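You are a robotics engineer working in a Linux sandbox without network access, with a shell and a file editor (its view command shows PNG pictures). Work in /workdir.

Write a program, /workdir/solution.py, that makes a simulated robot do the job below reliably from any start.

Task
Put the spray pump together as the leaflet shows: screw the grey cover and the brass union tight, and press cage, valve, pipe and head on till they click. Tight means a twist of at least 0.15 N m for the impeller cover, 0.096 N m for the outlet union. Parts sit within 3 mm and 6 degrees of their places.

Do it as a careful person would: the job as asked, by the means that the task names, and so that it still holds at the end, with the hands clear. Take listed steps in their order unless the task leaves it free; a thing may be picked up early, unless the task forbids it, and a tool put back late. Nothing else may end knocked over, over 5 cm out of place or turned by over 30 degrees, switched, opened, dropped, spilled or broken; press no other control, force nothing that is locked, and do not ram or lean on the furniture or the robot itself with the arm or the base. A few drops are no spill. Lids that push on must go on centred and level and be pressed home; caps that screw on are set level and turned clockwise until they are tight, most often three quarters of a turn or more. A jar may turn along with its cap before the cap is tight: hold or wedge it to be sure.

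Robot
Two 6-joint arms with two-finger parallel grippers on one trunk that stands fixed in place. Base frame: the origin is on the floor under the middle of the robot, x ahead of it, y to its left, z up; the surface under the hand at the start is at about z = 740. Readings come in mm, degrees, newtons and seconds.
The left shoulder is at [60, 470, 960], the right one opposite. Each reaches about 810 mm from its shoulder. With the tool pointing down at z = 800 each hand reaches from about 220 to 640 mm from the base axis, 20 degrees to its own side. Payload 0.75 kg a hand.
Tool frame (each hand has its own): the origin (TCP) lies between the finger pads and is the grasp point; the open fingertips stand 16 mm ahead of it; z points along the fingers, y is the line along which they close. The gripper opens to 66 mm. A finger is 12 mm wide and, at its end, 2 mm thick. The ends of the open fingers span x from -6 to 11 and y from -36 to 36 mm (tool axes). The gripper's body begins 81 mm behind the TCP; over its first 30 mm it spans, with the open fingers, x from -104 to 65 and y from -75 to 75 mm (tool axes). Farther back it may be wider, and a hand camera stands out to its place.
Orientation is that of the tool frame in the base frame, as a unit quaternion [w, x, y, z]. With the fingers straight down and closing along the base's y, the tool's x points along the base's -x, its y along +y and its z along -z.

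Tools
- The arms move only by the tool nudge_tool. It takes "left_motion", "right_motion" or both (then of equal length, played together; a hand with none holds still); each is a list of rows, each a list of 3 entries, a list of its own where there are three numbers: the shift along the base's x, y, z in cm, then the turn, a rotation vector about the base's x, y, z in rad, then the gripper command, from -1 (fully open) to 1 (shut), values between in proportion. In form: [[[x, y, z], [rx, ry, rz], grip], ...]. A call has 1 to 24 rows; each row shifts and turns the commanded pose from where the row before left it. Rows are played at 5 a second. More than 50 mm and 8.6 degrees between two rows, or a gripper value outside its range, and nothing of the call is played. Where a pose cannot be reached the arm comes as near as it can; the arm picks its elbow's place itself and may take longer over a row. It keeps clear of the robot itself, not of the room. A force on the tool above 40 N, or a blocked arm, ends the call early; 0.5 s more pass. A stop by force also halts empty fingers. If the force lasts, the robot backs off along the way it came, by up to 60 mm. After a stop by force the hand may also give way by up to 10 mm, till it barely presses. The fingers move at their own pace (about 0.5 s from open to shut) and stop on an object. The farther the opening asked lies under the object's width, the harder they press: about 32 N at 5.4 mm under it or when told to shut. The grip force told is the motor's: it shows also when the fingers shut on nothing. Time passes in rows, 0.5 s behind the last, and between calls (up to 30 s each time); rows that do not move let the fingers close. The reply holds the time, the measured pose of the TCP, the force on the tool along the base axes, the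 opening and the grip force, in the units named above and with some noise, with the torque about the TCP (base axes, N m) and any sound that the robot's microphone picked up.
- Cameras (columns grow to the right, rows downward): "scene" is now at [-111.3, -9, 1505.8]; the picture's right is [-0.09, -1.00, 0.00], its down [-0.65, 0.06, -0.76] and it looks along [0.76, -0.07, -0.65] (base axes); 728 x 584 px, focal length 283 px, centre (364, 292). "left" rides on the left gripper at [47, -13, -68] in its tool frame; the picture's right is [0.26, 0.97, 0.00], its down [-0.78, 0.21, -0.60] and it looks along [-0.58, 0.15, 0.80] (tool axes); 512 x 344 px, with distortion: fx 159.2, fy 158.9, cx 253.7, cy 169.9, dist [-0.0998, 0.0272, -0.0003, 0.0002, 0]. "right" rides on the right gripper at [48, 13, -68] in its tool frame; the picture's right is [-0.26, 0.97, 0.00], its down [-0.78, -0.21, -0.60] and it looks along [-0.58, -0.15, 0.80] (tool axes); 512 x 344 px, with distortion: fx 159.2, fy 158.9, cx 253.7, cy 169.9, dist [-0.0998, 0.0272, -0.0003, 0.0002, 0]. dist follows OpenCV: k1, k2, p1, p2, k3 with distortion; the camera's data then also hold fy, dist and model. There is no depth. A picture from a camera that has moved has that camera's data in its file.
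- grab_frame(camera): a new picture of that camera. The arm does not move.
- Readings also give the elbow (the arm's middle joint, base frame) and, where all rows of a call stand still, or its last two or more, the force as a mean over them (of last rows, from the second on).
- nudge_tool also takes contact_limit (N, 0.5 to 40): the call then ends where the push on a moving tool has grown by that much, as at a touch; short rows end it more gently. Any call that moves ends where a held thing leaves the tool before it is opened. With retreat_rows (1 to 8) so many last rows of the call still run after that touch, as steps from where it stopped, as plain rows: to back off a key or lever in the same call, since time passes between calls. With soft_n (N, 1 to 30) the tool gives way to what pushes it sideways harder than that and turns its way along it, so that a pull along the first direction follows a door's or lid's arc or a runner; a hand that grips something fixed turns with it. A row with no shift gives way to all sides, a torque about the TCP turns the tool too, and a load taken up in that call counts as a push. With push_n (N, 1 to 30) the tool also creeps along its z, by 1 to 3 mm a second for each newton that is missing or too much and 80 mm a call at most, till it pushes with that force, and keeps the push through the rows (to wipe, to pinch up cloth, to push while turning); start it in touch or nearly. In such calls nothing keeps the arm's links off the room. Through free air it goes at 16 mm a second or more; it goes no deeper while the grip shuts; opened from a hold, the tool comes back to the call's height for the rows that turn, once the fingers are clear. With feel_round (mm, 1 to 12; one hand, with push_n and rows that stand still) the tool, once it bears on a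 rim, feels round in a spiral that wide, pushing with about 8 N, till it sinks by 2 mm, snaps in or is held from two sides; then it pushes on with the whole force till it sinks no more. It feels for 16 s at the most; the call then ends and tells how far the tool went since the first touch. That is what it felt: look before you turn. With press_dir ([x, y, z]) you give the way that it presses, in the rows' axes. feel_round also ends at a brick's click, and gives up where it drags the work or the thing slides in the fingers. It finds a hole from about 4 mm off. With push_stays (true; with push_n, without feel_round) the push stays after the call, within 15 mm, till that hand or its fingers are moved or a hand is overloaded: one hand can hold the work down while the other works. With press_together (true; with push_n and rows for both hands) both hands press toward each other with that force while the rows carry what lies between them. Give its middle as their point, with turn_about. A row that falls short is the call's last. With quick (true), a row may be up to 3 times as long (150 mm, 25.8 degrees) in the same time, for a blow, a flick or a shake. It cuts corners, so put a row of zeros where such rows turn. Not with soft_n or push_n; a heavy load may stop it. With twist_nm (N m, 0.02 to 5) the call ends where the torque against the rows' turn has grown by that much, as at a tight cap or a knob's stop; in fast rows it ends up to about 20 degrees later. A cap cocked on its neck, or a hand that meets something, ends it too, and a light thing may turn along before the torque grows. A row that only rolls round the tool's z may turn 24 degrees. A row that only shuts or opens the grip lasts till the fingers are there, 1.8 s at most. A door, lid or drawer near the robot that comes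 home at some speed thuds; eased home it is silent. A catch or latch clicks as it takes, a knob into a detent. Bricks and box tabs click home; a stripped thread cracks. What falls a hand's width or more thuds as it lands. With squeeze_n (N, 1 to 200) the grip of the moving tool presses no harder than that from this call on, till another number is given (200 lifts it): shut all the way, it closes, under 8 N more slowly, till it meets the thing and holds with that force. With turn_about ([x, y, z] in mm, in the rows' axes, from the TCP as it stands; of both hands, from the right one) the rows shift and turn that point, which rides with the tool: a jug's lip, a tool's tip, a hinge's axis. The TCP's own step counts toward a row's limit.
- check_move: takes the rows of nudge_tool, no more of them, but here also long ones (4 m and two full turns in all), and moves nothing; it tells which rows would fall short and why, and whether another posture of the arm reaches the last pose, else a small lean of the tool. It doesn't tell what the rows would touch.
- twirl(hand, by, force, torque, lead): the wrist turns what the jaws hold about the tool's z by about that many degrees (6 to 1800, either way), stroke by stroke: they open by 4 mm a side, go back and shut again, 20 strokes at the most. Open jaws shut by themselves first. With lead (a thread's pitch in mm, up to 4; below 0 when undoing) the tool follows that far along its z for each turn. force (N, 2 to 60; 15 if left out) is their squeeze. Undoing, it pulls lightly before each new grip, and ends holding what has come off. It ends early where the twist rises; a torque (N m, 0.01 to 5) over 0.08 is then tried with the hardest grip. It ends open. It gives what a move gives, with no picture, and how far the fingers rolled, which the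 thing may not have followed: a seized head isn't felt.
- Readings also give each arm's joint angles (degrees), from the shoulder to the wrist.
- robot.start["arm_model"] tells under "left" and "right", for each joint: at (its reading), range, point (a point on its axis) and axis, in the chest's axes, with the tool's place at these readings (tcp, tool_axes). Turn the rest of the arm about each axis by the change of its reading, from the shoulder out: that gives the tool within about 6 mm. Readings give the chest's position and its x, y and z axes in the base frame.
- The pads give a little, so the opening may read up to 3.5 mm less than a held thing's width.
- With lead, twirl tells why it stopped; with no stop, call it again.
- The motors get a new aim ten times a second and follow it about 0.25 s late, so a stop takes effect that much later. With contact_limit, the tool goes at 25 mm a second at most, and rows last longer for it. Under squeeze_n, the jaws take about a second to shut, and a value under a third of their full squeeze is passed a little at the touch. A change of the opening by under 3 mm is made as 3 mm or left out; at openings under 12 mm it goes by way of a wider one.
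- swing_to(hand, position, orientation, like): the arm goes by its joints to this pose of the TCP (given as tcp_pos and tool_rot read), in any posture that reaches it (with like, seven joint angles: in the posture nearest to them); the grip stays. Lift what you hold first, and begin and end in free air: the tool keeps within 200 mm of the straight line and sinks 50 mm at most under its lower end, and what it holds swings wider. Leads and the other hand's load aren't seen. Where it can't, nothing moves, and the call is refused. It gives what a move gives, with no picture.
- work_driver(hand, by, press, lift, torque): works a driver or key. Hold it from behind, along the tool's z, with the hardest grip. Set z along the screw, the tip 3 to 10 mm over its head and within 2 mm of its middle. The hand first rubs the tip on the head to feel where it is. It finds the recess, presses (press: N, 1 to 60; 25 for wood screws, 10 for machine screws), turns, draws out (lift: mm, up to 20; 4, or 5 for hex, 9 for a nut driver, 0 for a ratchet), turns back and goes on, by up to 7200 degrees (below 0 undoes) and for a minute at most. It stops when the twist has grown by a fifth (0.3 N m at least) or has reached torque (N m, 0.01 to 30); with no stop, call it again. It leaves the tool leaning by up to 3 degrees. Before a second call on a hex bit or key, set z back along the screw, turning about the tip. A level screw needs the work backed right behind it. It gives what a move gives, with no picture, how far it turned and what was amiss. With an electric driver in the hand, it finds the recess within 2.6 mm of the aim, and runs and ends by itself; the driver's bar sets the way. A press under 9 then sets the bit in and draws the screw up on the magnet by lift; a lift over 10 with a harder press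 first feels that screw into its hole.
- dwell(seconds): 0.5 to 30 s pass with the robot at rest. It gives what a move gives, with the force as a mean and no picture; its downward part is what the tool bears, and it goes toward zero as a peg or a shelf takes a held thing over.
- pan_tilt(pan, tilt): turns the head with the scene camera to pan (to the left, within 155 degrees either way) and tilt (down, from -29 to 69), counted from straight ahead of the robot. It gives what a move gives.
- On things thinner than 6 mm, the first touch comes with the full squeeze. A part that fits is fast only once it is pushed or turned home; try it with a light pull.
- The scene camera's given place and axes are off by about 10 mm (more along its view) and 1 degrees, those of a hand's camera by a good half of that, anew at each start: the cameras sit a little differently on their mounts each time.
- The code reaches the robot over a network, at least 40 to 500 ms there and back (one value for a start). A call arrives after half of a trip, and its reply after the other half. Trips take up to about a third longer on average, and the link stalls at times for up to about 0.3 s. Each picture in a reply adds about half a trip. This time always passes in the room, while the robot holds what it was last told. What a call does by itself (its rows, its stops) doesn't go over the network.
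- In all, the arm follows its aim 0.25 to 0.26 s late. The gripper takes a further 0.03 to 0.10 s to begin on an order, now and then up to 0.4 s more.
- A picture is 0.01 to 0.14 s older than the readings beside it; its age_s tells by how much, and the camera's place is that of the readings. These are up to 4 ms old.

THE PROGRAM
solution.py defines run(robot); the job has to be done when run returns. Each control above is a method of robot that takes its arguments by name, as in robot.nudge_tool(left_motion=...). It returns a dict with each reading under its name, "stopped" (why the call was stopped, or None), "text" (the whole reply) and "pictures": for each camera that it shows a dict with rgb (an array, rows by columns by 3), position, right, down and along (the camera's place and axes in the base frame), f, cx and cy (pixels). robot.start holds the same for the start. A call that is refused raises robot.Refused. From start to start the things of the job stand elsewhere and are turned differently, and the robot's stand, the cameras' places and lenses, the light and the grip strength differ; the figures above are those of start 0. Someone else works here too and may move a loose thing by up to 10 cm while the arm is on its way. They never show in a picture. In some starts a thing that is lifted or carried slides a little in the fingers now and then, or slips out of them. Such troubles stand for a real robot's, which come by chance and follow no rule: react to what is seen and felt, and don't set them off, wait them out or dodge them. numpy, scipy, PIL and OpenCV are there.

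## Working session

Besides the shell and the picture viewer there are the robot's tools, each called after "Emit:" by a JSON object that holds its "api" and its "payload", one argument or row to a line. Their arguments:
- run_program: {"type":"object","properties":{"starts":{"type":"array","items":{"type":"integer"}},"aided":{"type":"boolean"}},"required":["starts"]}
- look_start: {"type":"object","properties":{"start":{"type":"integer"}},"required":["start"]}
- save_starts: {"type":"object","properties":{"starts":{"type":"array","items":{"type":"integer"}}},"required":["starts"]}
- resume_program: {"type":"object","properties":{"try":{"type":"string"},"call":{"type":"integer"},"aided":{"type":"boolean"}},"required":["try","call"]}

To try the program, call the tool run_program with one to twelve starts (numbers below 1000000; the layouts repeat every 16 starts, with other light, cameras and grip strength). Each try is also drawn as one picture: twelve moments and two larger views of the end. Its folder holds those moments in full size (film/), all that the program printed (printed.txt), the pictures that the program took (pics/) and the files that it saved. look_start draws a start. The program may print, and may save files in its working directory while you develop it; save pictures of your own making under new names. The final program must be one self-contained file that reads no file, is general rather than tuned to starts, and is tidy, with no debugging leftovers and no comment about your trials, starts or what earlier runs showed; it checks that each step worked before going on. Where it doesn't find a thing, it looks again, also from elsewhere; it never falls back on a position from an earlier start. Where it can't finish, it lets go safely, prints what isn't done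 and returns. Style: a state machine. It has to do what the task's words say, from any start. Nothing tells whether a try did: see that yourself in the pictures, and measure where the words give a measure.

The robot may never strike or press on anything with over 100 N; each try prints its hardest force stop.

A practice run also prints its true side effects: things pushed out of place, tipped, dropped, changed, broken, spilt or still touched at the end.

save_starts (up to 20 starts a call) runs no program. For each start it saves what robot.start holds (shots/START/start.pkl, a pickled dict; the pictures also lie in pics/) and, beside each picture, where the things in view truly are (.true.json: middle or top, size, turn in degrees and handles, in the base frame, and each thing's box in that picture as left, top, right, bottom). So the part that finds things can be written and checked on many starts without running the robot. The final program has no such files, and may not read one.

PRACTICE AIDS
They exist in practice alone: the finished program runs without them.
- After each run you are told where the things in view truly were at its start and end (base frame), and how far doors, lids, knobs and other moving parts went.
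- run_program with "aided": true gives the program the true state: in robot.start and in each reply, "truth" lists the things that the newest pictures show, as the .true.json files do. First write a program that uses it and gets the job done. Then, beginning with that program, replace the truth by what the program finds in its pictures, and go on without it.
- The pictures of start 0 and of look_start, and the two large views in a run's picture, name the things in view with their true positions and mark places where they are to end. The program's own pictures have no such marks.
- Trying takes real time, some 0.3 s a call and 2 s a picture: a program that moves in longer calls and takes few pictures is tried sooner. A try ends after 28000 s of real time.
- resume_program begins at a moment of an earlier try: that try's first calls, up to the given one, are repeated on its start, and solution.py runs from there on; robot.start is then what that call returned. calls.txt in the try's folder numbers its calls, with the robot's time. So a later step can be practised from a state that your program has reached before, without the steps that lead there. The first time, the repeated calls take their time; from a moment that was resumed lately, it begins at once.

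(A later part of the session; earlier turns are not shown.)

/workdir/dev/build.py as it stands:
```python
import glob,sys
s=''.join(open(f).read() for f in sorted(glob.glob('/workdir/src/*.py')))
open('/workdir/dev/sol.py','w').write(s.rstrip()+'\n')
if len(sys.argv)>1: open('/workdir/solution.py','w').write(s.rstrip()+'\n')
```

View /workdir/runs/064_start100/film.png

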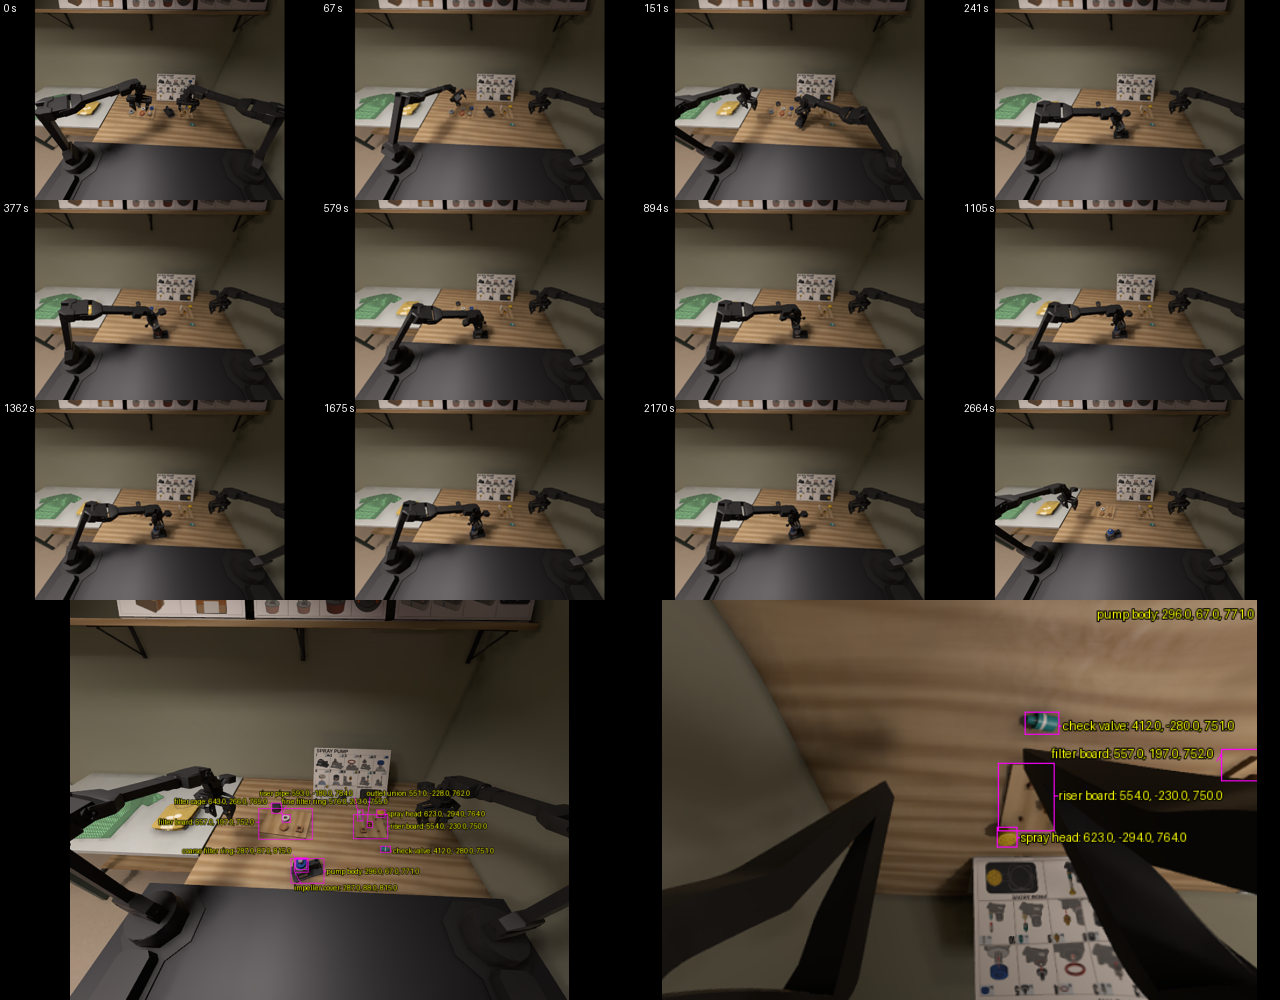

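```bash
cd /workdir && cp solution.py dev/final_064.py && cp dev/stub.py solution.py && cat solution.py && cat dev/harness.py && sed -n 1,400p src/g_skills.py
```

```text
import sys; sys.path.insert(0,'/workdir/dev')
import harness
def run(robot): harness.run(robot)
"logging wrapper round sol.Job; writes log.txt / log.pkl / trace.pkl / checkpoints in the try's folder"
import sys,pickle,os,re,time,traceback; sys.path.insert(0,'/workdir/dev')
from viz import *
import sol
class Count:
    def __init__(s,robot): s.r=robot; s.n=0; s.g=0; s.start=robot.start; s.Refused=robot.Refused; s.tr={}; s.last=None; s.eat(robot.start); s.note=None
    def eat(s,r):
        for t in r.get('truth',[]) or []:
            if t['name'] in NAMES: s.tr[NAMES[t['name']]]=dict(t,n=s.n)
    def __getattr__(s,k):
        def f(**kw):
            s.n+=1; s.g+=k=='grab_frame'; r=getattr(s.r,k)(**kw); s.eat(r); s.last=r
            x=[l for l in r['text'].split('\n') if not re.match(r'(left|right)[_ ]|time|chest|head pan|truth|stops so far|\s*$',l)]
            if k!='grab_frame' and (x or r['stopped']) and s.note: s.note('    !',k,r['stopped'] or '',' | '.join(x)[:150])
            return r
        return f
def relink(J,rb):
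    J.robot=J.world.robot=rb
    for a in J.world.arms: a.robot=rb
def run(robot,resume=None,first=None):
    rb=Count(robot); log=[]; trace=[]; out=open('log.txt','w'); t0=time.process_time()
    if resume:
        J,rb.n,tr=pickle.load(open(resume,'rb')); rb.tr={**tr,**rb.tr}; relink(J,rb)
    else: J=Job(rb)
    W=J.world; H=J.hands
    def note(*a): print('[%d]'%rb.n,*a,file=out,flush=True)
    rb.note=note
    def rel(p):
        t=rb.tr.get(p.name); b=rb.tr.get('body'); s=''
        if p.local is None: return 'unknown'
        c=p.point(TH[p.name]/2)
        if p.name!='body' and W.body.local is not None and norm((c-W.body.point(0,SEATS[p.name].x))[:2])<30:
            x=SEATS[p.name].x; s='est%s/%.0f'%(c-W.body.point(TH[p.name]/2,x),p.tilt)
            if t and b: s+=' true%s/%d'%(np.array(t['centre'])-np.r_[b['centre'][:2],740+TH[p.name]/2]-rot_z(b['yaw'])[:,0]*x,t['tilt'])
        else:
            s='est%s/%.0f/%.0f'%(c.round(),p.tilt,heading_of(p.pose[:3,0] if p.name=='body' else p.axis))
            if t: s+=' true%s/%d/%d'%(np.array(t['centre']),t['tilt'],t['yaw'] if p.name=='body' else wrap(t['yaw']-90))
        return s+('(old)' if t and rb.n-t['n']>3 else '')
    def wrapm(cls,name,after=None,before=None):
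        f0=getattr(cls,name)
        def f(s,*a,**k):
            if before: before(s,*a,**k)
            r=f0(s,*a,**k)
            if after: after(r,s,*a,**k)
            return r
        f.__name__=name; setattr(cls,name,f)
    def snapped(p,s,arm,blank=True):
        log.append(dict(n=rb.n,g=rb.g,truth=rb.last.get('truth'),side=arm.side,gap=arm.gap,mount=arm.mount.copy(),q=arm.q,cam=arm.camera,fits={},parts={q.name:q.pose for q in W.known()},shot={k:v for k,v in rb.last['pictures'][arm.side].items() if k!='rgb'}))
    wrapm(World,'snap',snapped)
    def rated(r,s,pic,part,fit):
        old=log[-1]['fits'].get(part.name)
        if old is None or r>old[4]: log[-1]['fits'][part.name]=(fit.pose,fit.agreement,fit.size,fit.surprise,r)
    wrapm(World,'rating',rated)
    see0=World.see
    def see(s,arm,pic,p,*a,**k):
        T=p.local.copy(); r=see0(s,arm,pic,p,*a,**k); d=norm(apply(T,UP*p.height/2)-apply(p.local,UP*p.height/2)); t=angle_between(T[:3,2],p.local[:3,2])
        if a and a[0] and (d>3 or t>5): note('  jump',p.name,'%.1f/%.0f'%(d,t),rel(p),fits(p))
        return r
    World.see=see
    def fits(*ps): return ' '.join('%s %.2f/%.0f/%.1f'%(p.name[:4],*log[-1]['fits'][p.name][1:4]) for p in ps if p.name in log[-1]['fits'])
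    wrapm(World,'weigh',lambda r,s,a,p,c: note('  ends',r[:2].round(2),'%.2f'%r.max(),rel(p)))
    wrapm(World,'rethink',lambda r,s,p,T: note('  RETHINK',rel(p)))
    wrapm(World,'see_fingers',lambda r,s,a: r or note('  fingers NOT seen',a.side))
    wrapm(World,'adopt',lambda r,s,arm,pic,p,*a,**k: note('  adopt',p.name,rel(p)))
    wrapm(World,'refind',lambda r,s,arm,pic,p,*a,**k: r or note('  unseen',p.name,fits(p)))
    wrapm(Planner,'choose',lambda h,s,p,f: note('  hold',h.arm.side,'slant',h.slant,'cost %.0f'%h.cost,'direct' if h.direct else 'stage',h.grip.height))
    def inhand(p): return 'pad%s axis%s'%(apply(inverse(p.local),PAD),(p.local[:3,2]*57).round())
    wrapm(Hands,'take',lambda r,s,p,h: note('  took gap',h.arm.gap,'F',h.arm.push,inhand(p),fits(p)))
    wrapm(Hands,'check_hold',lambda r,s,a,g,*o: note('  held gap',a.gap,'F',a.push,rel(W.held(a)),inhand(W.held(a)),fits(W.held(a),*o)))
    wrapm(Hands,'approach',lambda r,s,a,T,**k: r and note('  touch F',np.array(a.read('wrist_force')),'short by',a.pose[:3,3]-T[:3,3]))
    wrapm(Hands,'tighten',lambda r,s,a,p,w: note('  tighten',r,'q5 %.0f'%a.q[5]))
    wrapm(Arm,'press',lambda r,a,f,at,**k: f and note('    press',f,np.array(a.read('wrist_force')),a.pose[:3,3]))
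    play0=Arm.play
    def play(a,aims,**k):
        e=dict(side=a.side,who=sys._getframe(1).f_code.co_name+'<'+sys._getframe(2).f_code.co_name,c0=a.command.copy(),q0=a.q_read.copy(),droop=a.droop.copy(),t0=a.readings['time'],cmds=[q-a.offset+a.droop for q in aims[-1:]],p0=a.pose)
        r=play0(a,aims,**k); e.update(n=rb.n,q1=a.q_read.copy(),t1=a.readings['time'],p1=a.pose,F=np.array(a.read('wrist_force')),M=np.array(a.read('moment')),gap=a.gap,stop=r,goal=sys._getframe(1).f_locals.get('T')); trace.append(e); return r
    Arm.play=play
    def state(name):
        f0=getattr(Job,name)
        def f(s):
            if name=='next_step':
                relink(J,None); W.arms[0].readings.pop('pictures',None); pickle.dump((J,rb.n,rb.tr),open('ck_%d.pkl'%rb.n,'wb')); relink(J,rb)
                pickle.dump(log,open('log.pkl','wb')); pickle.dump(trace,open('trace.pkl','wb'))
            else: note(name.upper(),J.part.name,rel(J.part) if name in('assess','recover') else 't=%.0f cpu=%.0f'%(W.arms[0].readings['time'],time.process_time()-t0))
            try: return f0(s)
            except (Trouble,rb.Refused) as e: note('TROUBLE',name,e); raise
            except Exception: note('TROUBLE BUG',traceback.format_exc()); raise
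        f.__name__=name; setattr(Job,name,f)
    for n in 'prepare survey next_step locate assess accept fetch set_down insert screw unscrew push recover check_base finish'.split(): state(n)
    if resume: Job.prepare=first or (lambda s:s.next_step)
    try: J.run()
    except Exception: note(traceback.format_exc()); raise
    finally: pickle.dump(log,open('log.pkl','wb')); pickle.dump(trace,open('trace.pkl','wb'))


# ------------------------------------------------------------------ skills

class Hands:
    """Moves that are steered by what the hand cameras see and the joints feel."""

    def __init__(self, robot):
        self.world = World(robot)
        self.plan = Planner(self.world)
        self.body, self.busy, self.last_seen = self.world.body, set(self.world.arms), []

    # getting about

    def move(self, arm, path):
        """Follows a path. It goes on after a stop for a load that only slid in the fingers."""
        for _ in range(3):
            stopped = arm.follow(path)
            if not stopped:
                return
            if "left the tool" not in stopped or arm.gap < 2:
                break
            path = path[min(np.argmin([norm(q - arm.q) for q in path]) + 1, len(path) - 1):]
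            path = arm.joint_path(path[0]) + path[1:]
        raise Trouble(f"the {arm.side} arm was stopped ({stopped})")

    def travel(self, arm, T):
        """Takes an arm to a pose, once the other is out of its way."""
        for other in self.busy - {arm}:
            self.park(other)
        self.busy.add(arm)
        self.move(arm, self.plan.way(arm, T))

    def park(self, arm):
        arm.opening = FULL_GAP
        self.move(arm, self.plan.way(arm, pose(tool_axes(arm.sign * 15), [400, -arm.sign * 400, 950])))
        self.busy.discard(arm)

    def withdraw(self, arm, by=40, back=1.0):
        """Draws the hand up and back; where no straight way is within reach, the shoulder lifts it."""
        try:
            path = arm.line_path(shifted(arm.pose, by * unit(1.5 * UP - back * arm.pose[:3, 2])), step=6)
        except Trouble:
            path = arm.joint_path(np.clip(arm.q - [0, by / 8, 0, 0, 0, 0], JOINT_LOW, JOINT_HIGH), step=8)
        self.move(arm, path)

    def steer(self, arm, goal, within, *parts, tries=3):
        """Looks and corrects until the tool is at the pose that goal() gives."""
        floor = -math.inf

        def aim():
            return shifted(goal(), max(0, floor - goal()[2, 3]) * UP)

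        def is_there(factor):
            return norm((arm.pose[:3, 3] - aim()[:3, 3]) * [1, 1, 0.3]) < within * factor

        for _ in range(tries):
            self.look(arm, *parts)
            if is_there(1):
                break
            for _ in range(4):
                if arm.push > 6:
                    arm.press(0, apply(arm.pose, PAD))
                    floor = arm.pose[2, 3] + 1
                if arm.inch(aim()) or is_there(0.8):
                    break

    def approach(self, arm, T, step=5.0, within=1.3):
        """Closes in on a pose in short steps that keep to the line. Returns whether a touch ended it."""
        back = unit(arm.pose[:3, 3] - T[:3, 3])
        back, stalls = UP if back[2] > 0.9 or norm(arm.pose[:3, 3] - T[:3, 3]) < 8 else back, 0

        def left():
            return (arm.pose[:3, 3] - T[:3, 3]) @ back

        for _ in range(40):
            before = left()
            if before < 1:
                break
            stride = min(step, max(2, before / 2))
            stopped = arm.inch(shifted(T, back * (before - stride)), upright=1.5)
            stalls = stalls + 1 if before - left() < 0.3 * stride else 0
            if stopped or arm.push > 9 or (stalls > 1 and arm.push > 4):
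                return True
            for _ in range(2):
                on_line = shifted(T, back * left())
                if norm(arm.pose[:3, 3] - on_line[:3, 3]) > within:
                    arm.inch(on_line)
        return False

    # looking

    def look(self, arm, *first, hunt=False):
        """Takes a picture and returns the parts that it shows where they are believed to be."""
        picture, eye = self.world.snap(arm), arm.camera[:3, 3]
        near = [part for part in self.world.known() if part not in first and norm(part.middle - eye) < 330]
        near.sort(key=lambda part: norm(part.middle - eye))
        self.last_seen = seen = []
        for part in [*first, *near]:
            doubted = part in first and not part.rides
            if part.found and (self.world.see(arm, picture, part, doubted)
                               or doubted and self.world.refind(arm, picture, part, *self.mishaps(arm, part))):
                seen.append(part)
        if hunt:
            self.world.hunt(arm, picture, seen)
        return seen

    def mishaps(self, arm, part):
        """Poses that a part may have got into unnoticed, and the spreads in mm and degrees about each."""
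        if part is self.body and part.holder is None:
            neck = pose(p=[NECK, 0, 0])
            return [part.pose @ neck @ pose(rot_z(turn)) @ inverse(neck) for turn in range(-60, 41, 10)], [7, 7, 1], 5
        if part.holder is arm:
            pad = arm.pose @ pose(p=PAD)
            return [pad @ pose(rot_y(swing)) @ inverse(pad) @ part.pose for swing in (0, -15, 15, -32, 32, -50, 50)], 3.5, 7
        if part.holder is self.body:
            seat = SEATS[part.name]
            upright = [pose(p=[seat.x, 0, height]) for height in {seat.home, seat.stop, seat.entry}]
            tips = [pose(rot_y(18), [0, 0, seat.entry - 2])] + [pose(rot_y(20), [10, 0, seat.entry - 4])] * (part.name == "seal")
            askew = [pose(rot_z(heading), [seat.x, 0, 0]) @ T for heading in range(0, 360, 45) for T in tips]
            return [self.body.pose @ T for T in upright + askew * (not part.fastened)], 2.5, 6
        return [part.pose], 5, 6

    def scan(self, point, distance, count, **wishes):
        """Brings the camera that suits best to views of a point, one after the other, and yields its arm."""
        choices = [(arm, self.plan.views(arm, point, distance, count, **wishes)) for arm in self.world.arms]
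        choices = [(np.mean([view.cost for view in views]) + norm(point - arm.shoulder) / 100 - 2 * (arm in self.busy), arm, views)
                   for arm, views in choices if views]
        for _, arm, views in cheapest(choices)[:1]:
            for view in views:
                arm.opening = FULL_GAP
                self.travel(arm, view.tool)
                yield arm

    def find(self, part, point, distance, count):
        """Looks about a point until a missing part is found."""
        for arm in self.scan(point, distance, count):
            self.look(arm, hunt=True)
            if part.found:
                break
        return part.found

    def confirm(self, part):
        """Whether a part is to be seen about where it is believed to be."""
        return any(part in self.look(arm, part) for arm in self.scan(part.middle, 200, 2))

    def tell_attitude(self, part):
        """Looks at the union from the sides and keeps the attitude that fits best, for its two ends look much alike."""
        middle = (part.pose @ COLLAR)[:3, 3]
        turns = [rot_z(heading) @ rot_y(tilt) for tilt in part.rests for heading in (range(0, 360, 20) if tilt % 180 else [0])]
        poses = [part.pose, part.pose @ END_FOR_END] + [pose(R, middle) @ inverse(COLLAR) for R in turns]
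        marks = np.r_[0.05, np.zeros(len(poses) - 1)]
        for arm in self.scan(part.middle, 135, 3, across=part.axis):
            marks += self.world.weigh(arm, part, poses)
            best = poses[marks.argmax()]
            if angle_between(best[:3, 2], part.axis) > 25:
                self.world.rethink(part, best)
                self.look(arm, part)
            if all(mark < marks.max() - 0.35 for mark, T in zip(marks, poses) if angle_between(T[:3, 2], best[:3, 2]) > 35):
                break

    def inspect(self, part):
        """Looks from the side at a part that was left on the body. Returns whether it was seen there."""
        sightings = 0
        for arm in self.scan(part.point(part.height * 0.7), 150, 3, slope=20 if part.name == "impeller" else 50):
            sightings += part in self.look(arm, self.body, part)
            if sightings == 2:
                break
        return sightings > 0

    # taking and letting go

    def take(self, part, hold):
        """Closes the fingers on a part. The tool's pose follows the part's estimate on the way."""
        arm, grip, axis = hold.arm, hold.grip, part.axis
        offset = hold.tool[:3, 3] - part.point(grip.height, grip.x)

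        def goal(back=0.0):
            turn = turn_onto(axis, part.axis)
            T = pose(turn @ hold.tool[:3, :3], part.point(grip.height, grip.x) + turn @ offset)
            return shifted(T, back * unit(UP - T[:3, 2]))

        arm.opening = wide_open(grip)
        self.travel(arm, goal(45))
        if part not in self.look(arm, part):
            self.move(arm, arm.line_path(goal(36), step=8))
            if part not in self.look(arm, part):
                raise Trouble("it is no longer where it was")
        self.move(arm, arm.line_path(goal(22), step=8))
        self.steer(arm, lambda: goal(22), 2.0, part, tries=2)
        short = 10 if grip.wall else 0
        if self.approach(arm, goal(short)) and norm(arm.pose[:3, 3] - goal(short)[:3, 3]) > 9:
            raise Trouble("something is in the fingers' way")
        self.steer(arm, lambda: goal(short), 1.3, part, tries=2)
        if grip.wall and part.tilt > 9:
            self.approach(arm, shifted(goal(), -2 * UP), step=3)
        elif grip.wall:
            self.approach(arm, shifted(goal(), -5 * UP), step=3)
            self.bear_down(arm, 9, apply(arm.pose, PAD))
        elif arm.push > 6:
            arm.press(2, apply(arm.pose, PAD))
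        arm.open_to(grip.opening, rows=4)
        if arm.gap > grip.width + 4 and part is not self.body:
            arm.open_to(wide_open(grip), rows=3)
            raise Trouble("the fingers close on something wider")
        self.world.loosen(part, [2, 2, 0.7], 4)
        self.world.hand_over(part, arm)
        if grip.wall:
            part.local = about_pad(turn_onto(part.local[:3, 2], unit(part.local[:3, 2] * [1, 0, 1]))) @ part.local
        self.world.assume(part, np.array([grip.x, 0, grip.height]), np.eye(3)[1], grip_point(arm, grip)[1], 1 if grip.wall else 0.5)
        self.world.assume(part, None, np.eye(3)[1], 0, 1 / part.height)
        for other in self.world.known():
            if other.holder is None:
                self.world.loosen(other, [0.7, 0.7, 0], 0.5)
        if grip.wall:
            self.world.loosen(part, 1, 4)
        else:
            self.look(arm, part)

    def check_hold(self, arm, grip, *others):
        """Makes sure that the part is still in the hand, and sees how it sits there."""
        part = self.world.held(arm)
        if arm.gap < max(1.5, 0.8 * grip.width - 4):
            raise Trouble("it is not in the hand")
        self.world.loosen(part, 0.7, 2)
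        seen = self.look(arm, part, *others)
        is_felt = not grip.opening and arm.gap < grip.width + 3
        is_seen = part in seen and norm(apply(part.local, [grip.x, 0, grip.height]) - grip_point(arm, grip)) < 13
        if not (is_felt or is_seen):
            raise Trouble("it is not to be seen in the hand")
        return seen

    def let_go(self, arm, holder=None):
        part = self.world.held(arm)
        self.world.hand_over(part, holder)
        arm.open_to(arm.gap + RELEASE + 1, rows=3)
        self.world.loosen(part, [2, 2, 3], 4)
        if part.name == "seal":
            self.work_loose(arm)
        self.withdraw(arm)

    def work_loose(self, arm):
        """Lifts a little. A fingertip that is wedged between seal and neck would lift the body, so it is rocked free."""
        self.withdraw(arm, 13)
        for _ in range(6):
            if arm.push > -4:
                break
            for by in (10, -20, 20, -20, 10):
                arm.roll(by, 10, rest=0)
            self.world.loosen(self.body, [3, 3, 0], 2)
            self.withdraw(arm, 2)

    def set_down(self, arm, grip):
        """Sets the held part down on the table, where and how it suits best."""
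        part = self.world.held(arm)
        T = self.plan.laying(arm, part, grip.width)

        def goal(above):
            return shifted(T, (TABLE + above - apply(T @ part.local, part.rims)[:, 2].min()) * UP)

        self.travel(arm, goal(45))
        self.check_hold(arm, grip)
        self.move(arm, arm.line_path(goal(10), step=6))
        self.approach(arm, goal(-1), step=3, within=4)
        self.let_go(arm)

    # fitting

    def station(self, part):
        """The point of a part's seat at the height of the body's foot, in line with the part that leads it."""
        seat = SEATS[part.name]
        point = self.body.point(0, seat.x)
        if seat.on != "body":
            leader = self.world.parts[seat.on]
            point[:2] = leader.point(leader.height)[:2]
        return point

    def standing(self, part):
        """How far a part's foot is off its seat's axis, and how high it is."""
        foot = part.pose[:3, 3] - self.station(part)
        return norm(foot[:2]), foot[2]

    def insert(self, arm, grip):
        """Lowers the held part into its seat, as far as it goes by itself."""
        part = self.world.held(arm)
        seat = SEATS[part.name]
        T = self.plan.seating(arm, part, part.local, grip).tool
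        if T is None:
            raise Trouble("it sits badly in the hand")
        last = (T @ part.local)[2, 3] - self.station(part)[2]
        marks = [self.body] + [self.world.parts[seat.on]] * (seat.on != "body")
        top = max(seat.entry, self.body.height, marks[-1].point(marks[-1].height)[2] - TABLE)
        outward = unit(T[:3, 1] * [1, 1, 0]) * arm.sign * bool(grip.wall)
        overhang = -apply(inverse(part.local), [PAD[0], 0, TIPS])[2]
        axis = unit(UP + np.clip((overhang + 5) / 45, 0.09, 0.2) * outward)

        def goal(height, aside=np.zeros(3)):
            R = turn_onto(T[:3, :3] @ part.local[:3, 2], axis) @ T[:3, :3]
            return pose(R, self.station(part) + aside + height * UP - R @ part.local[:3, 3])

        self.travel(arm, self.plan.peep(arm, goal(top + 28), self.station(part) + top * UP))
        if self.body not in self.check_hold(arm, grip, *marks):
            raise Trouble("the body is not to be seen")
        self.move(arm, arm.line_path(goal(top + 20), step=10))
        self.move(arm, arm.line_path(goal(top + 9), step=6))
        self.steer(arm, lambda: goal(top + 7), 1.5, part, *marks, tries=2)
        inside = seat.entry - 6.5 if grip.wall else max(seat.stop - 1, seat.entry - 4.5)
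        for count, aside in enumerate([np.zeros(3)] * 2 + [1.3 * rot_z(heading)[:, 0] for heading in (0, 180, 90, 270)]):
            above = seat.entry + (4 if grip.wall else 2.5), aside + 1.3 * outward
            self.approach(arm, goal(*above), step=4)
            self.steer(arm, lambda: goal(*above), 0.7, part, *marks)
            if grip.wall:
                # The seal's far side dips behind the neck first; drawing the seal back then centres it.
                self.approach(arm, goal(seat.entry - 1.5, above[1]), step=2, within=0.8)
                arm.inch(goal(seat.entry - 2, aside - 1.5 * outward))
            touched = self.approach(arm, goal(inside, aside - 0.5 * outward), step=2, within=2 if grip.wall else 0.8)
            self.world.loosen(self.body, [0.5, 0.5, 0], 0.5)
            self.check_hold(arm, grip, *marks)
            off, height = self.standing(part)
            height -= (1.5 + grip.wall * math.sin(math.radians(part.tilt))) * bool(grip.wall)
            is_narrow = seat.x == OUTLET
            is_low = height < seat.entry + (-2 if seat.stop < seat.entry - 4 else 0 if is_narrow else 1)
            if is_low and off < (1.6 if count == 0 and touched and is_narrow else 2.5) and part.tilt < 12 + angle_between(axis, UP):
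                break
            if touched:
                arm.press(0, part.middle)
            self.move(arm, arm.line_path(goal(seat.entry + 8), step=4))
        else:
            raise Trouble("it does not go in")
        if grip.wall:
            arm.press(0, apply(arm.pose, PAD))
        elif not touched:
            self.approach(arm, goal(max(last, seat.stop - 1)), step=4, within=2)

    def bear_down(self, arm, force, point):
        for _ in range(3):
            if arm.push < force - 3:
                arm.press(force, point)

    def press(self, arm, point, forces, travel):
        """Presses harder and harder at a point that rides with the tool, until something clicks or gives too far."""
        own, start = apply(inverse(arm.pose), point), point
        for force in forces:
            if arm.clicked or start[2] - point[2] > travel + 4 or norm((start - point)[:2]) > 7:
                break
            stopped = arm.press(force, point)
            point = apply(arm.pose, own)
            if stopped:
                break
        arm.press(0, point)

    def reach_down(self, arm, part, height, opening, roll=None):
        """Brings the open fingertips straight down to a height on a part that stands on the body; gives that goal."""
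        R = self.plan.from_above(arm, part, part.point(height), opening)
        if roll is not None:
            R = R @ rot_z(roll - arm.solve(pose(R, part.point(height) + TIPS * UP))[5])

        def goal(above=0.0):
            return pose(R, part.point(height) + (TIPS + above) * UP)

        clear = part.height - height
        arm.opening = opening
        self.travel(arm, goal(clear + 30))
        self.look(arm, self.body, part)
        self.move(arm, arm.line_path(goal(clear + 8), step=6))
        self.steer(arm, lambda: goal(clear + 6), 1.0, self.body, part)
        self.approach(arm, goal(), step=4)
        return goal

    def nearest_arm(self, point):
        return min(self.world.arms, key=lambda arm: norm(point - arm.shoulder))

    def push_down(self, part, forces):
        """Presses a part down with the fingertips on its shoulder. Returns whether it clicked."""
        seat, arm = SEATS[part.name], self.nearest_arm(part.middle)
        arm.clicked = False
        self.reach_down(arm, part, seat.shoulder.height - 1, seat.shoulder.opening)
        self.press(arm, arm.pose[:3, 3] - TIPS * UP, forces, self.standing(part)[1] - seat.home + 2)
        self.world.loosen(part, [1, 1, 4], 3)
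        self.withdraw(arm)
        return arm.clicked

    def screw(self, part, limit):
        """Turns a part in strokes: clockwise until it is tight, or back for a limit below 0. Returns the turn and the twist."""
        thread, seat, arm = THREADS[part.name], SEATS[part.name], self.nearest_arm(part.middle)
        opening, wound = min(thread.width * 1.2 + 4, FULL_GAP), -math.copysign(160, limit)
        goal = self.reach_down(arm, part, thread.height, opening, roll=wound)
        turned = twist = 0.0
        for _ in range(12):
            arm.roll(wound - arm.q[5])
            self.steer(arm, goal, 1.0, self.body, part)
            arm.open_to(0)
            if abs(arm.gap - thread.width) > 4:
                arm.open_to(opening)
                raise Trouble("the fingers do not close on it")
            start = arm.q[5]
            for _ in range(3):
                self.bear_down(arm, thread.push, part.middle)
                if limit < 0:
                    arm.roll(np.clip(limit - turned - arm.q[5] + start, -100, 0), 8)
```

Emit:
{"api": "run_program", "payload": {
  "starts": [100,101,109,111],
  "aided": true
}}

```text
start 100: the program ran to its end; ended at 1730 s after 1029 calls; force stops 0; side effects: none; picture: runs/065_start100/film.png
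truly, at the start (base frame, mm): pump body middle [550.0, -69.0, 771.0], turned 30.0 degrees; impeller middle [507.0, 121.0, 774.0], turned -96.0 degrees; seal ring middle [515.0, 201.0, 763.0], turned -96.0 degrees; coarse filter ring middle [590.0, 112.0, 756.0], turned -96.0 degrees; fine filter ring middle [582.0, 199.0, 755.0], turned -105.0 degrees; impeller cover middle [531.0, 312.0, 769.0], turned 16.0 degrees; filter cage middle [642.0, 265.0, 765.0], turned 49.0 degrees; outlet union middle [549.0, -229.0, 762.0], turned 88.0 degrees; check valve middle [412.0, -280.0, 751.0], turned -8.0 degrees; riser pipe middle [590.0, -194.0, 783.0], turned -89.0 degrees; spray head middle [622.0, -296.0, 764.0], turned -9.0 degrees; riser board middle [552.0, -232.0, 750.0], turned -89.0 degrees; filter board middle [557.0, 196.0, 752.0], turned -96.0 degrees
truly, at the end (base frame, mm): pump body middle [324.0, 0.0, 771.0], turned -76.0 degrees; seal ring middle [317.0, 21.0, 794.0], turned -127.0 degrees; coarse filter ring middle [318.0, 21.0, 815.0], turned -128.0 degrees; fine filter ring middle [318.0, 21.0, 828.0], turned -131.0 degrees; impeller cover middle [318.0, 21.0, 815.0], turned -74.0 degrees; filter cage middle [318.0, 21.0, 824.0], turned 2.0 degrees; outlet union middle [334.0, -42.0, 804.0], turned -104.0 degrees; check valve middle [334.0, -42.0, 829.0], turned 9.0 degrees; riser pipe middle [334.0, -42.0, 871.0], turned -62.0 degrees; spray head middle [334.0, -42.0, 909.0], turned 31.0 degrees; riser board middle [553.0, -229.0, 750.0], turned -88.0 degrees; filter board middle [556.0, 195.0, 752.0], turned -96.0 degrees
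cover: turned by 725 degrees to a twist of 0.53 N m
blue ring: it is not to be seen in the hand
union: turned by 1148 degrees to a twist of 0.39 N m
The pump is put together.

start 101: the program ran to its end; ended at 5890 s after 3948 calls; force stops 0; side effects: none; picture: runs/065_start101/film.png
truly, at the start (base frame, mm): pump body middle [601.0, -80.0, 771.0], turned -21.0 degrees; impeller middle [546.0, 102.0, 774.0], turned -60.0 degrees; seal ring middle [517.0, 186.0, 763.0], turned -90.0 degrees; coarse filter ring middle [592.0, 169.0, 756.0], turned -82.0 degrees; fine filter ring middle [475.0, 100.0, 755.0], turned -81.0 degrees; impeller cover middle [517.0, 269.0, 769.0], turned -90.0 degrees; filter cage middle [614.0, 287.0, 765.0], turned 110.0 degrees; outlet union middle [642.0, -219.0, 753.0], turned -144.0 degrees; check valve middle [564.0, -266.0, 760.0], turned -54.0 degrees; riser pipe middle [592.0, -220.0, 783.0], turned -87.0 degrees; spray head middle [572.0, -318.0, 764.0], turned -84.0 degrees; riser board middle [556.0, -260.0, 750.0], turned -87.0 degrees; filter board middle [559.0, 186.0, 752.0], turned -90.0 degrees
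truly, at the end (base frame, mm): pump body middle [318.0, 3.0, 771.0], turned -87.0 degrees; impeller cover middle [317.0, 25.0, 815.0], turned -126.0 degrees; filter cage middle [317.0, 25.0, 824.0], turned 61.0 degrees; outlet union middle [321.0, -40.0, 804.0], turned -28.0 degrees; check valve middle [321.0, -40.0, 829.0], turned 19.0 degrees; riser pipe middle [321.0, -40.0, 871.0], turned 15.0 degrees; spray head middle [321.0, -40.0, 909.0], turned 71.0 degrees; riser board middle [545.0, -263.0, 750.0], turned -90.0 degrees; filter board middle [560.0, 183.0, 752.0], turned -89.0 degrees
cover: turned by 728 degrees to a twist of 0.56 N m
union: something is in the fingers' way
union: turned by 1453 degrees to a twist of 0.38 N m
valve: it does not go in
pipe: it is not to be seen at its seat
head: it does not go in
head: it does not go in
head: it does not go in
head: it does not go in
head: it does not go in
head: it does not go in
head: it does not go in
head: it does not go in
The pump is put together.

start 109: the program ran to its end; ended at 2168 s after 1180 calls; force stops 0; side effects: none; picture: runs/065_start109/film.png
truly, at the start (base frame, mm): pump body middle [574.0, -93.0, 771.0], turned 66.0 degrees; impeller middle [503.0, 54.0, 774.0], turned -92.0 degrees; seal ring middle [505.0, 134.0, 763.0], turned -92.0 degrees; coarse filter ring middle [603.0, 27.0, 756.0], turned -178.0 degrees; fine filter ring middle [637.0, 111.0, 753.0], turned 89.0 degrees; impeller cover middle [472.0, 245.0, 767.0], turned 17.0 degrees; filter cage middle [607.0, 262.0, 762.0], turned 158.0 degrees; outlet union middle [551.0, -311.0, 762.0], turned 155.0 degrees; check valve middle [473.0, -400.0, 751.0], turned 93.0 degrees; riser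 pipe middle [596.0, -263.0, 783.0], turned -92.0 degrees; spray head middle [642.0, -381.0, 755.0], turned -16.0 degrees; filter board middle [547.0, 132.0, 752.0], turned -92.0 degrees; riser board middle [557.0, -300.0, 750.0], turned -92.0 degrees
truly, at the end (base frame, mm): pump body middle [301.0, 0.0, 771.0], turned -106.0 degrees; seal ring middle [308.0, 21.0, 794.0], turned -166.0 degrees; coarse filter ring middle [307.0, 21.0, 815.0], turned 75.0 degrees; fine filter ring middle [307.0, 21.0, 828.0], turned -32.0 degrees; impeller cover middle [307.0, 21.0, 815.0], turned -2.0 degrees; filter cage middle [307.0, 21.0, 824.0], turned 100.0 degrees; outlet union middle [289.0, -41.0, 804.0], turned -74.0 degrees; check valve middle [289.0, -42.0, 829.0], turned 172.0 degrees; riser pipe middle [288.0, -42.0, 872.0], turned -41.0 degrees; spray head middle [288.0, -43.0, 909.0], turned 45.0 degrees; riser board middle [557.0, -300.0, 750.0], turned -92.0 degrees; filter board middle [540.0, 134.0, 752.0], turned -92.0 degrees; folded yellow t-shirt middle [570.0, 727.0, 750.0], turned -91.0 degrees
cover: turned by 735 degrees to a twist of 0.44 N m
union: turned by 1094 degrees to a twist of 0.39 N m
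valve: the right arm was stopped (stopped in row 3 (right hand): the held thing left the tool; the commanded pose is now the measured one)
The pump is put together.

start 111: the program ran to its end; ended at 2453 s after 1224 calls; force stops 0; side effects: none; picture: runs/065_start111/film.png
truly, at the start (base frame, mm): pump body middle [559.0, -48.0, 771.0], turned 131.0 degrees; impeller middle [553.0, 112.0, 774.0], turned 179.0 degrees; seal ring middle [517.0, 186.0, 763.0], turned -90.0 degrees; coarse filter ring middle [622.0, 155.0, 756.0], turned 169.0 degrees; fine filter ring middle [465.0, 90.0, 752.0], turned 20.0 degrees; impeller cover middle [497.0, 320.0, 766.0], turned -139.0 degrees; filter cage middle [605.0, 304.0, 765.0], turned -28.0 degrees; outlet union middle [553.0, -210.0, 762.0], turned 165.0 degrees; check valve middle [468.0, -244.0, 753.0], turned 90.0 degrees; riser pipe middle [591.0, -211.0, 783.0], turned -82.0 degrees; spray head middle [506.0, -289.0, 764.0], turned 56.0 degrees; filter board middle [559.0, 186.0, 752.0], turned -90.0 degrees; riser board middle [558.0, -254.0, 750.0], turned -82.0 degrees
truly, at the end (base frame, mm): pump body middle [563.0, -50.0, 771.0], turned 130.0 degrees; impeller middle [390.0, 222.0, 754.0], turned -159.0 degrees; seal ring middle [517.0, 186.0, 763.0], turned -90.0 degrees; coarse filter ring middle [622.0, 155.0, 756.0], turned 169.0 degrees; fine filter ring middle [465.0, 90.0, 752.0], turned 20.0 degrees; impeller cover middle [497.0, 320.0, 766.0], turned -139.0 degrees; filter cage middle [605.0, 304.0, 765.0], turned -28.0 degrees; outlet union middle [553.0, -210.0, 762.0], turned 165.0 degrees; check valve middle [468.0, -244.0, 753.0], turned 90.0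 degrees; riser pipe middle [591.0, -211.0, 783.0], turned -82.0 degrees; spray head middle [506.0, -289.0, 764.0], turned 56.0 degrees; riser board middle [558.0, -254.0, 750.0], turned -82.0 degrees; filter board middle [559.0, 186.0, 752.0], turned -90.0 degrees
body: it is no longer where it was
body: it is no longer where it was
body: it is no longer where it was
body: it is no longer where it was
body: it is no longer where it was
body: it is not in the hand
body: it is not in the hand
body: it is no longer where it was
body: it is no longer where it was
Not done: impeller, seal, cover, blue ring, white ring, cage, union, valve, pipe, head
```

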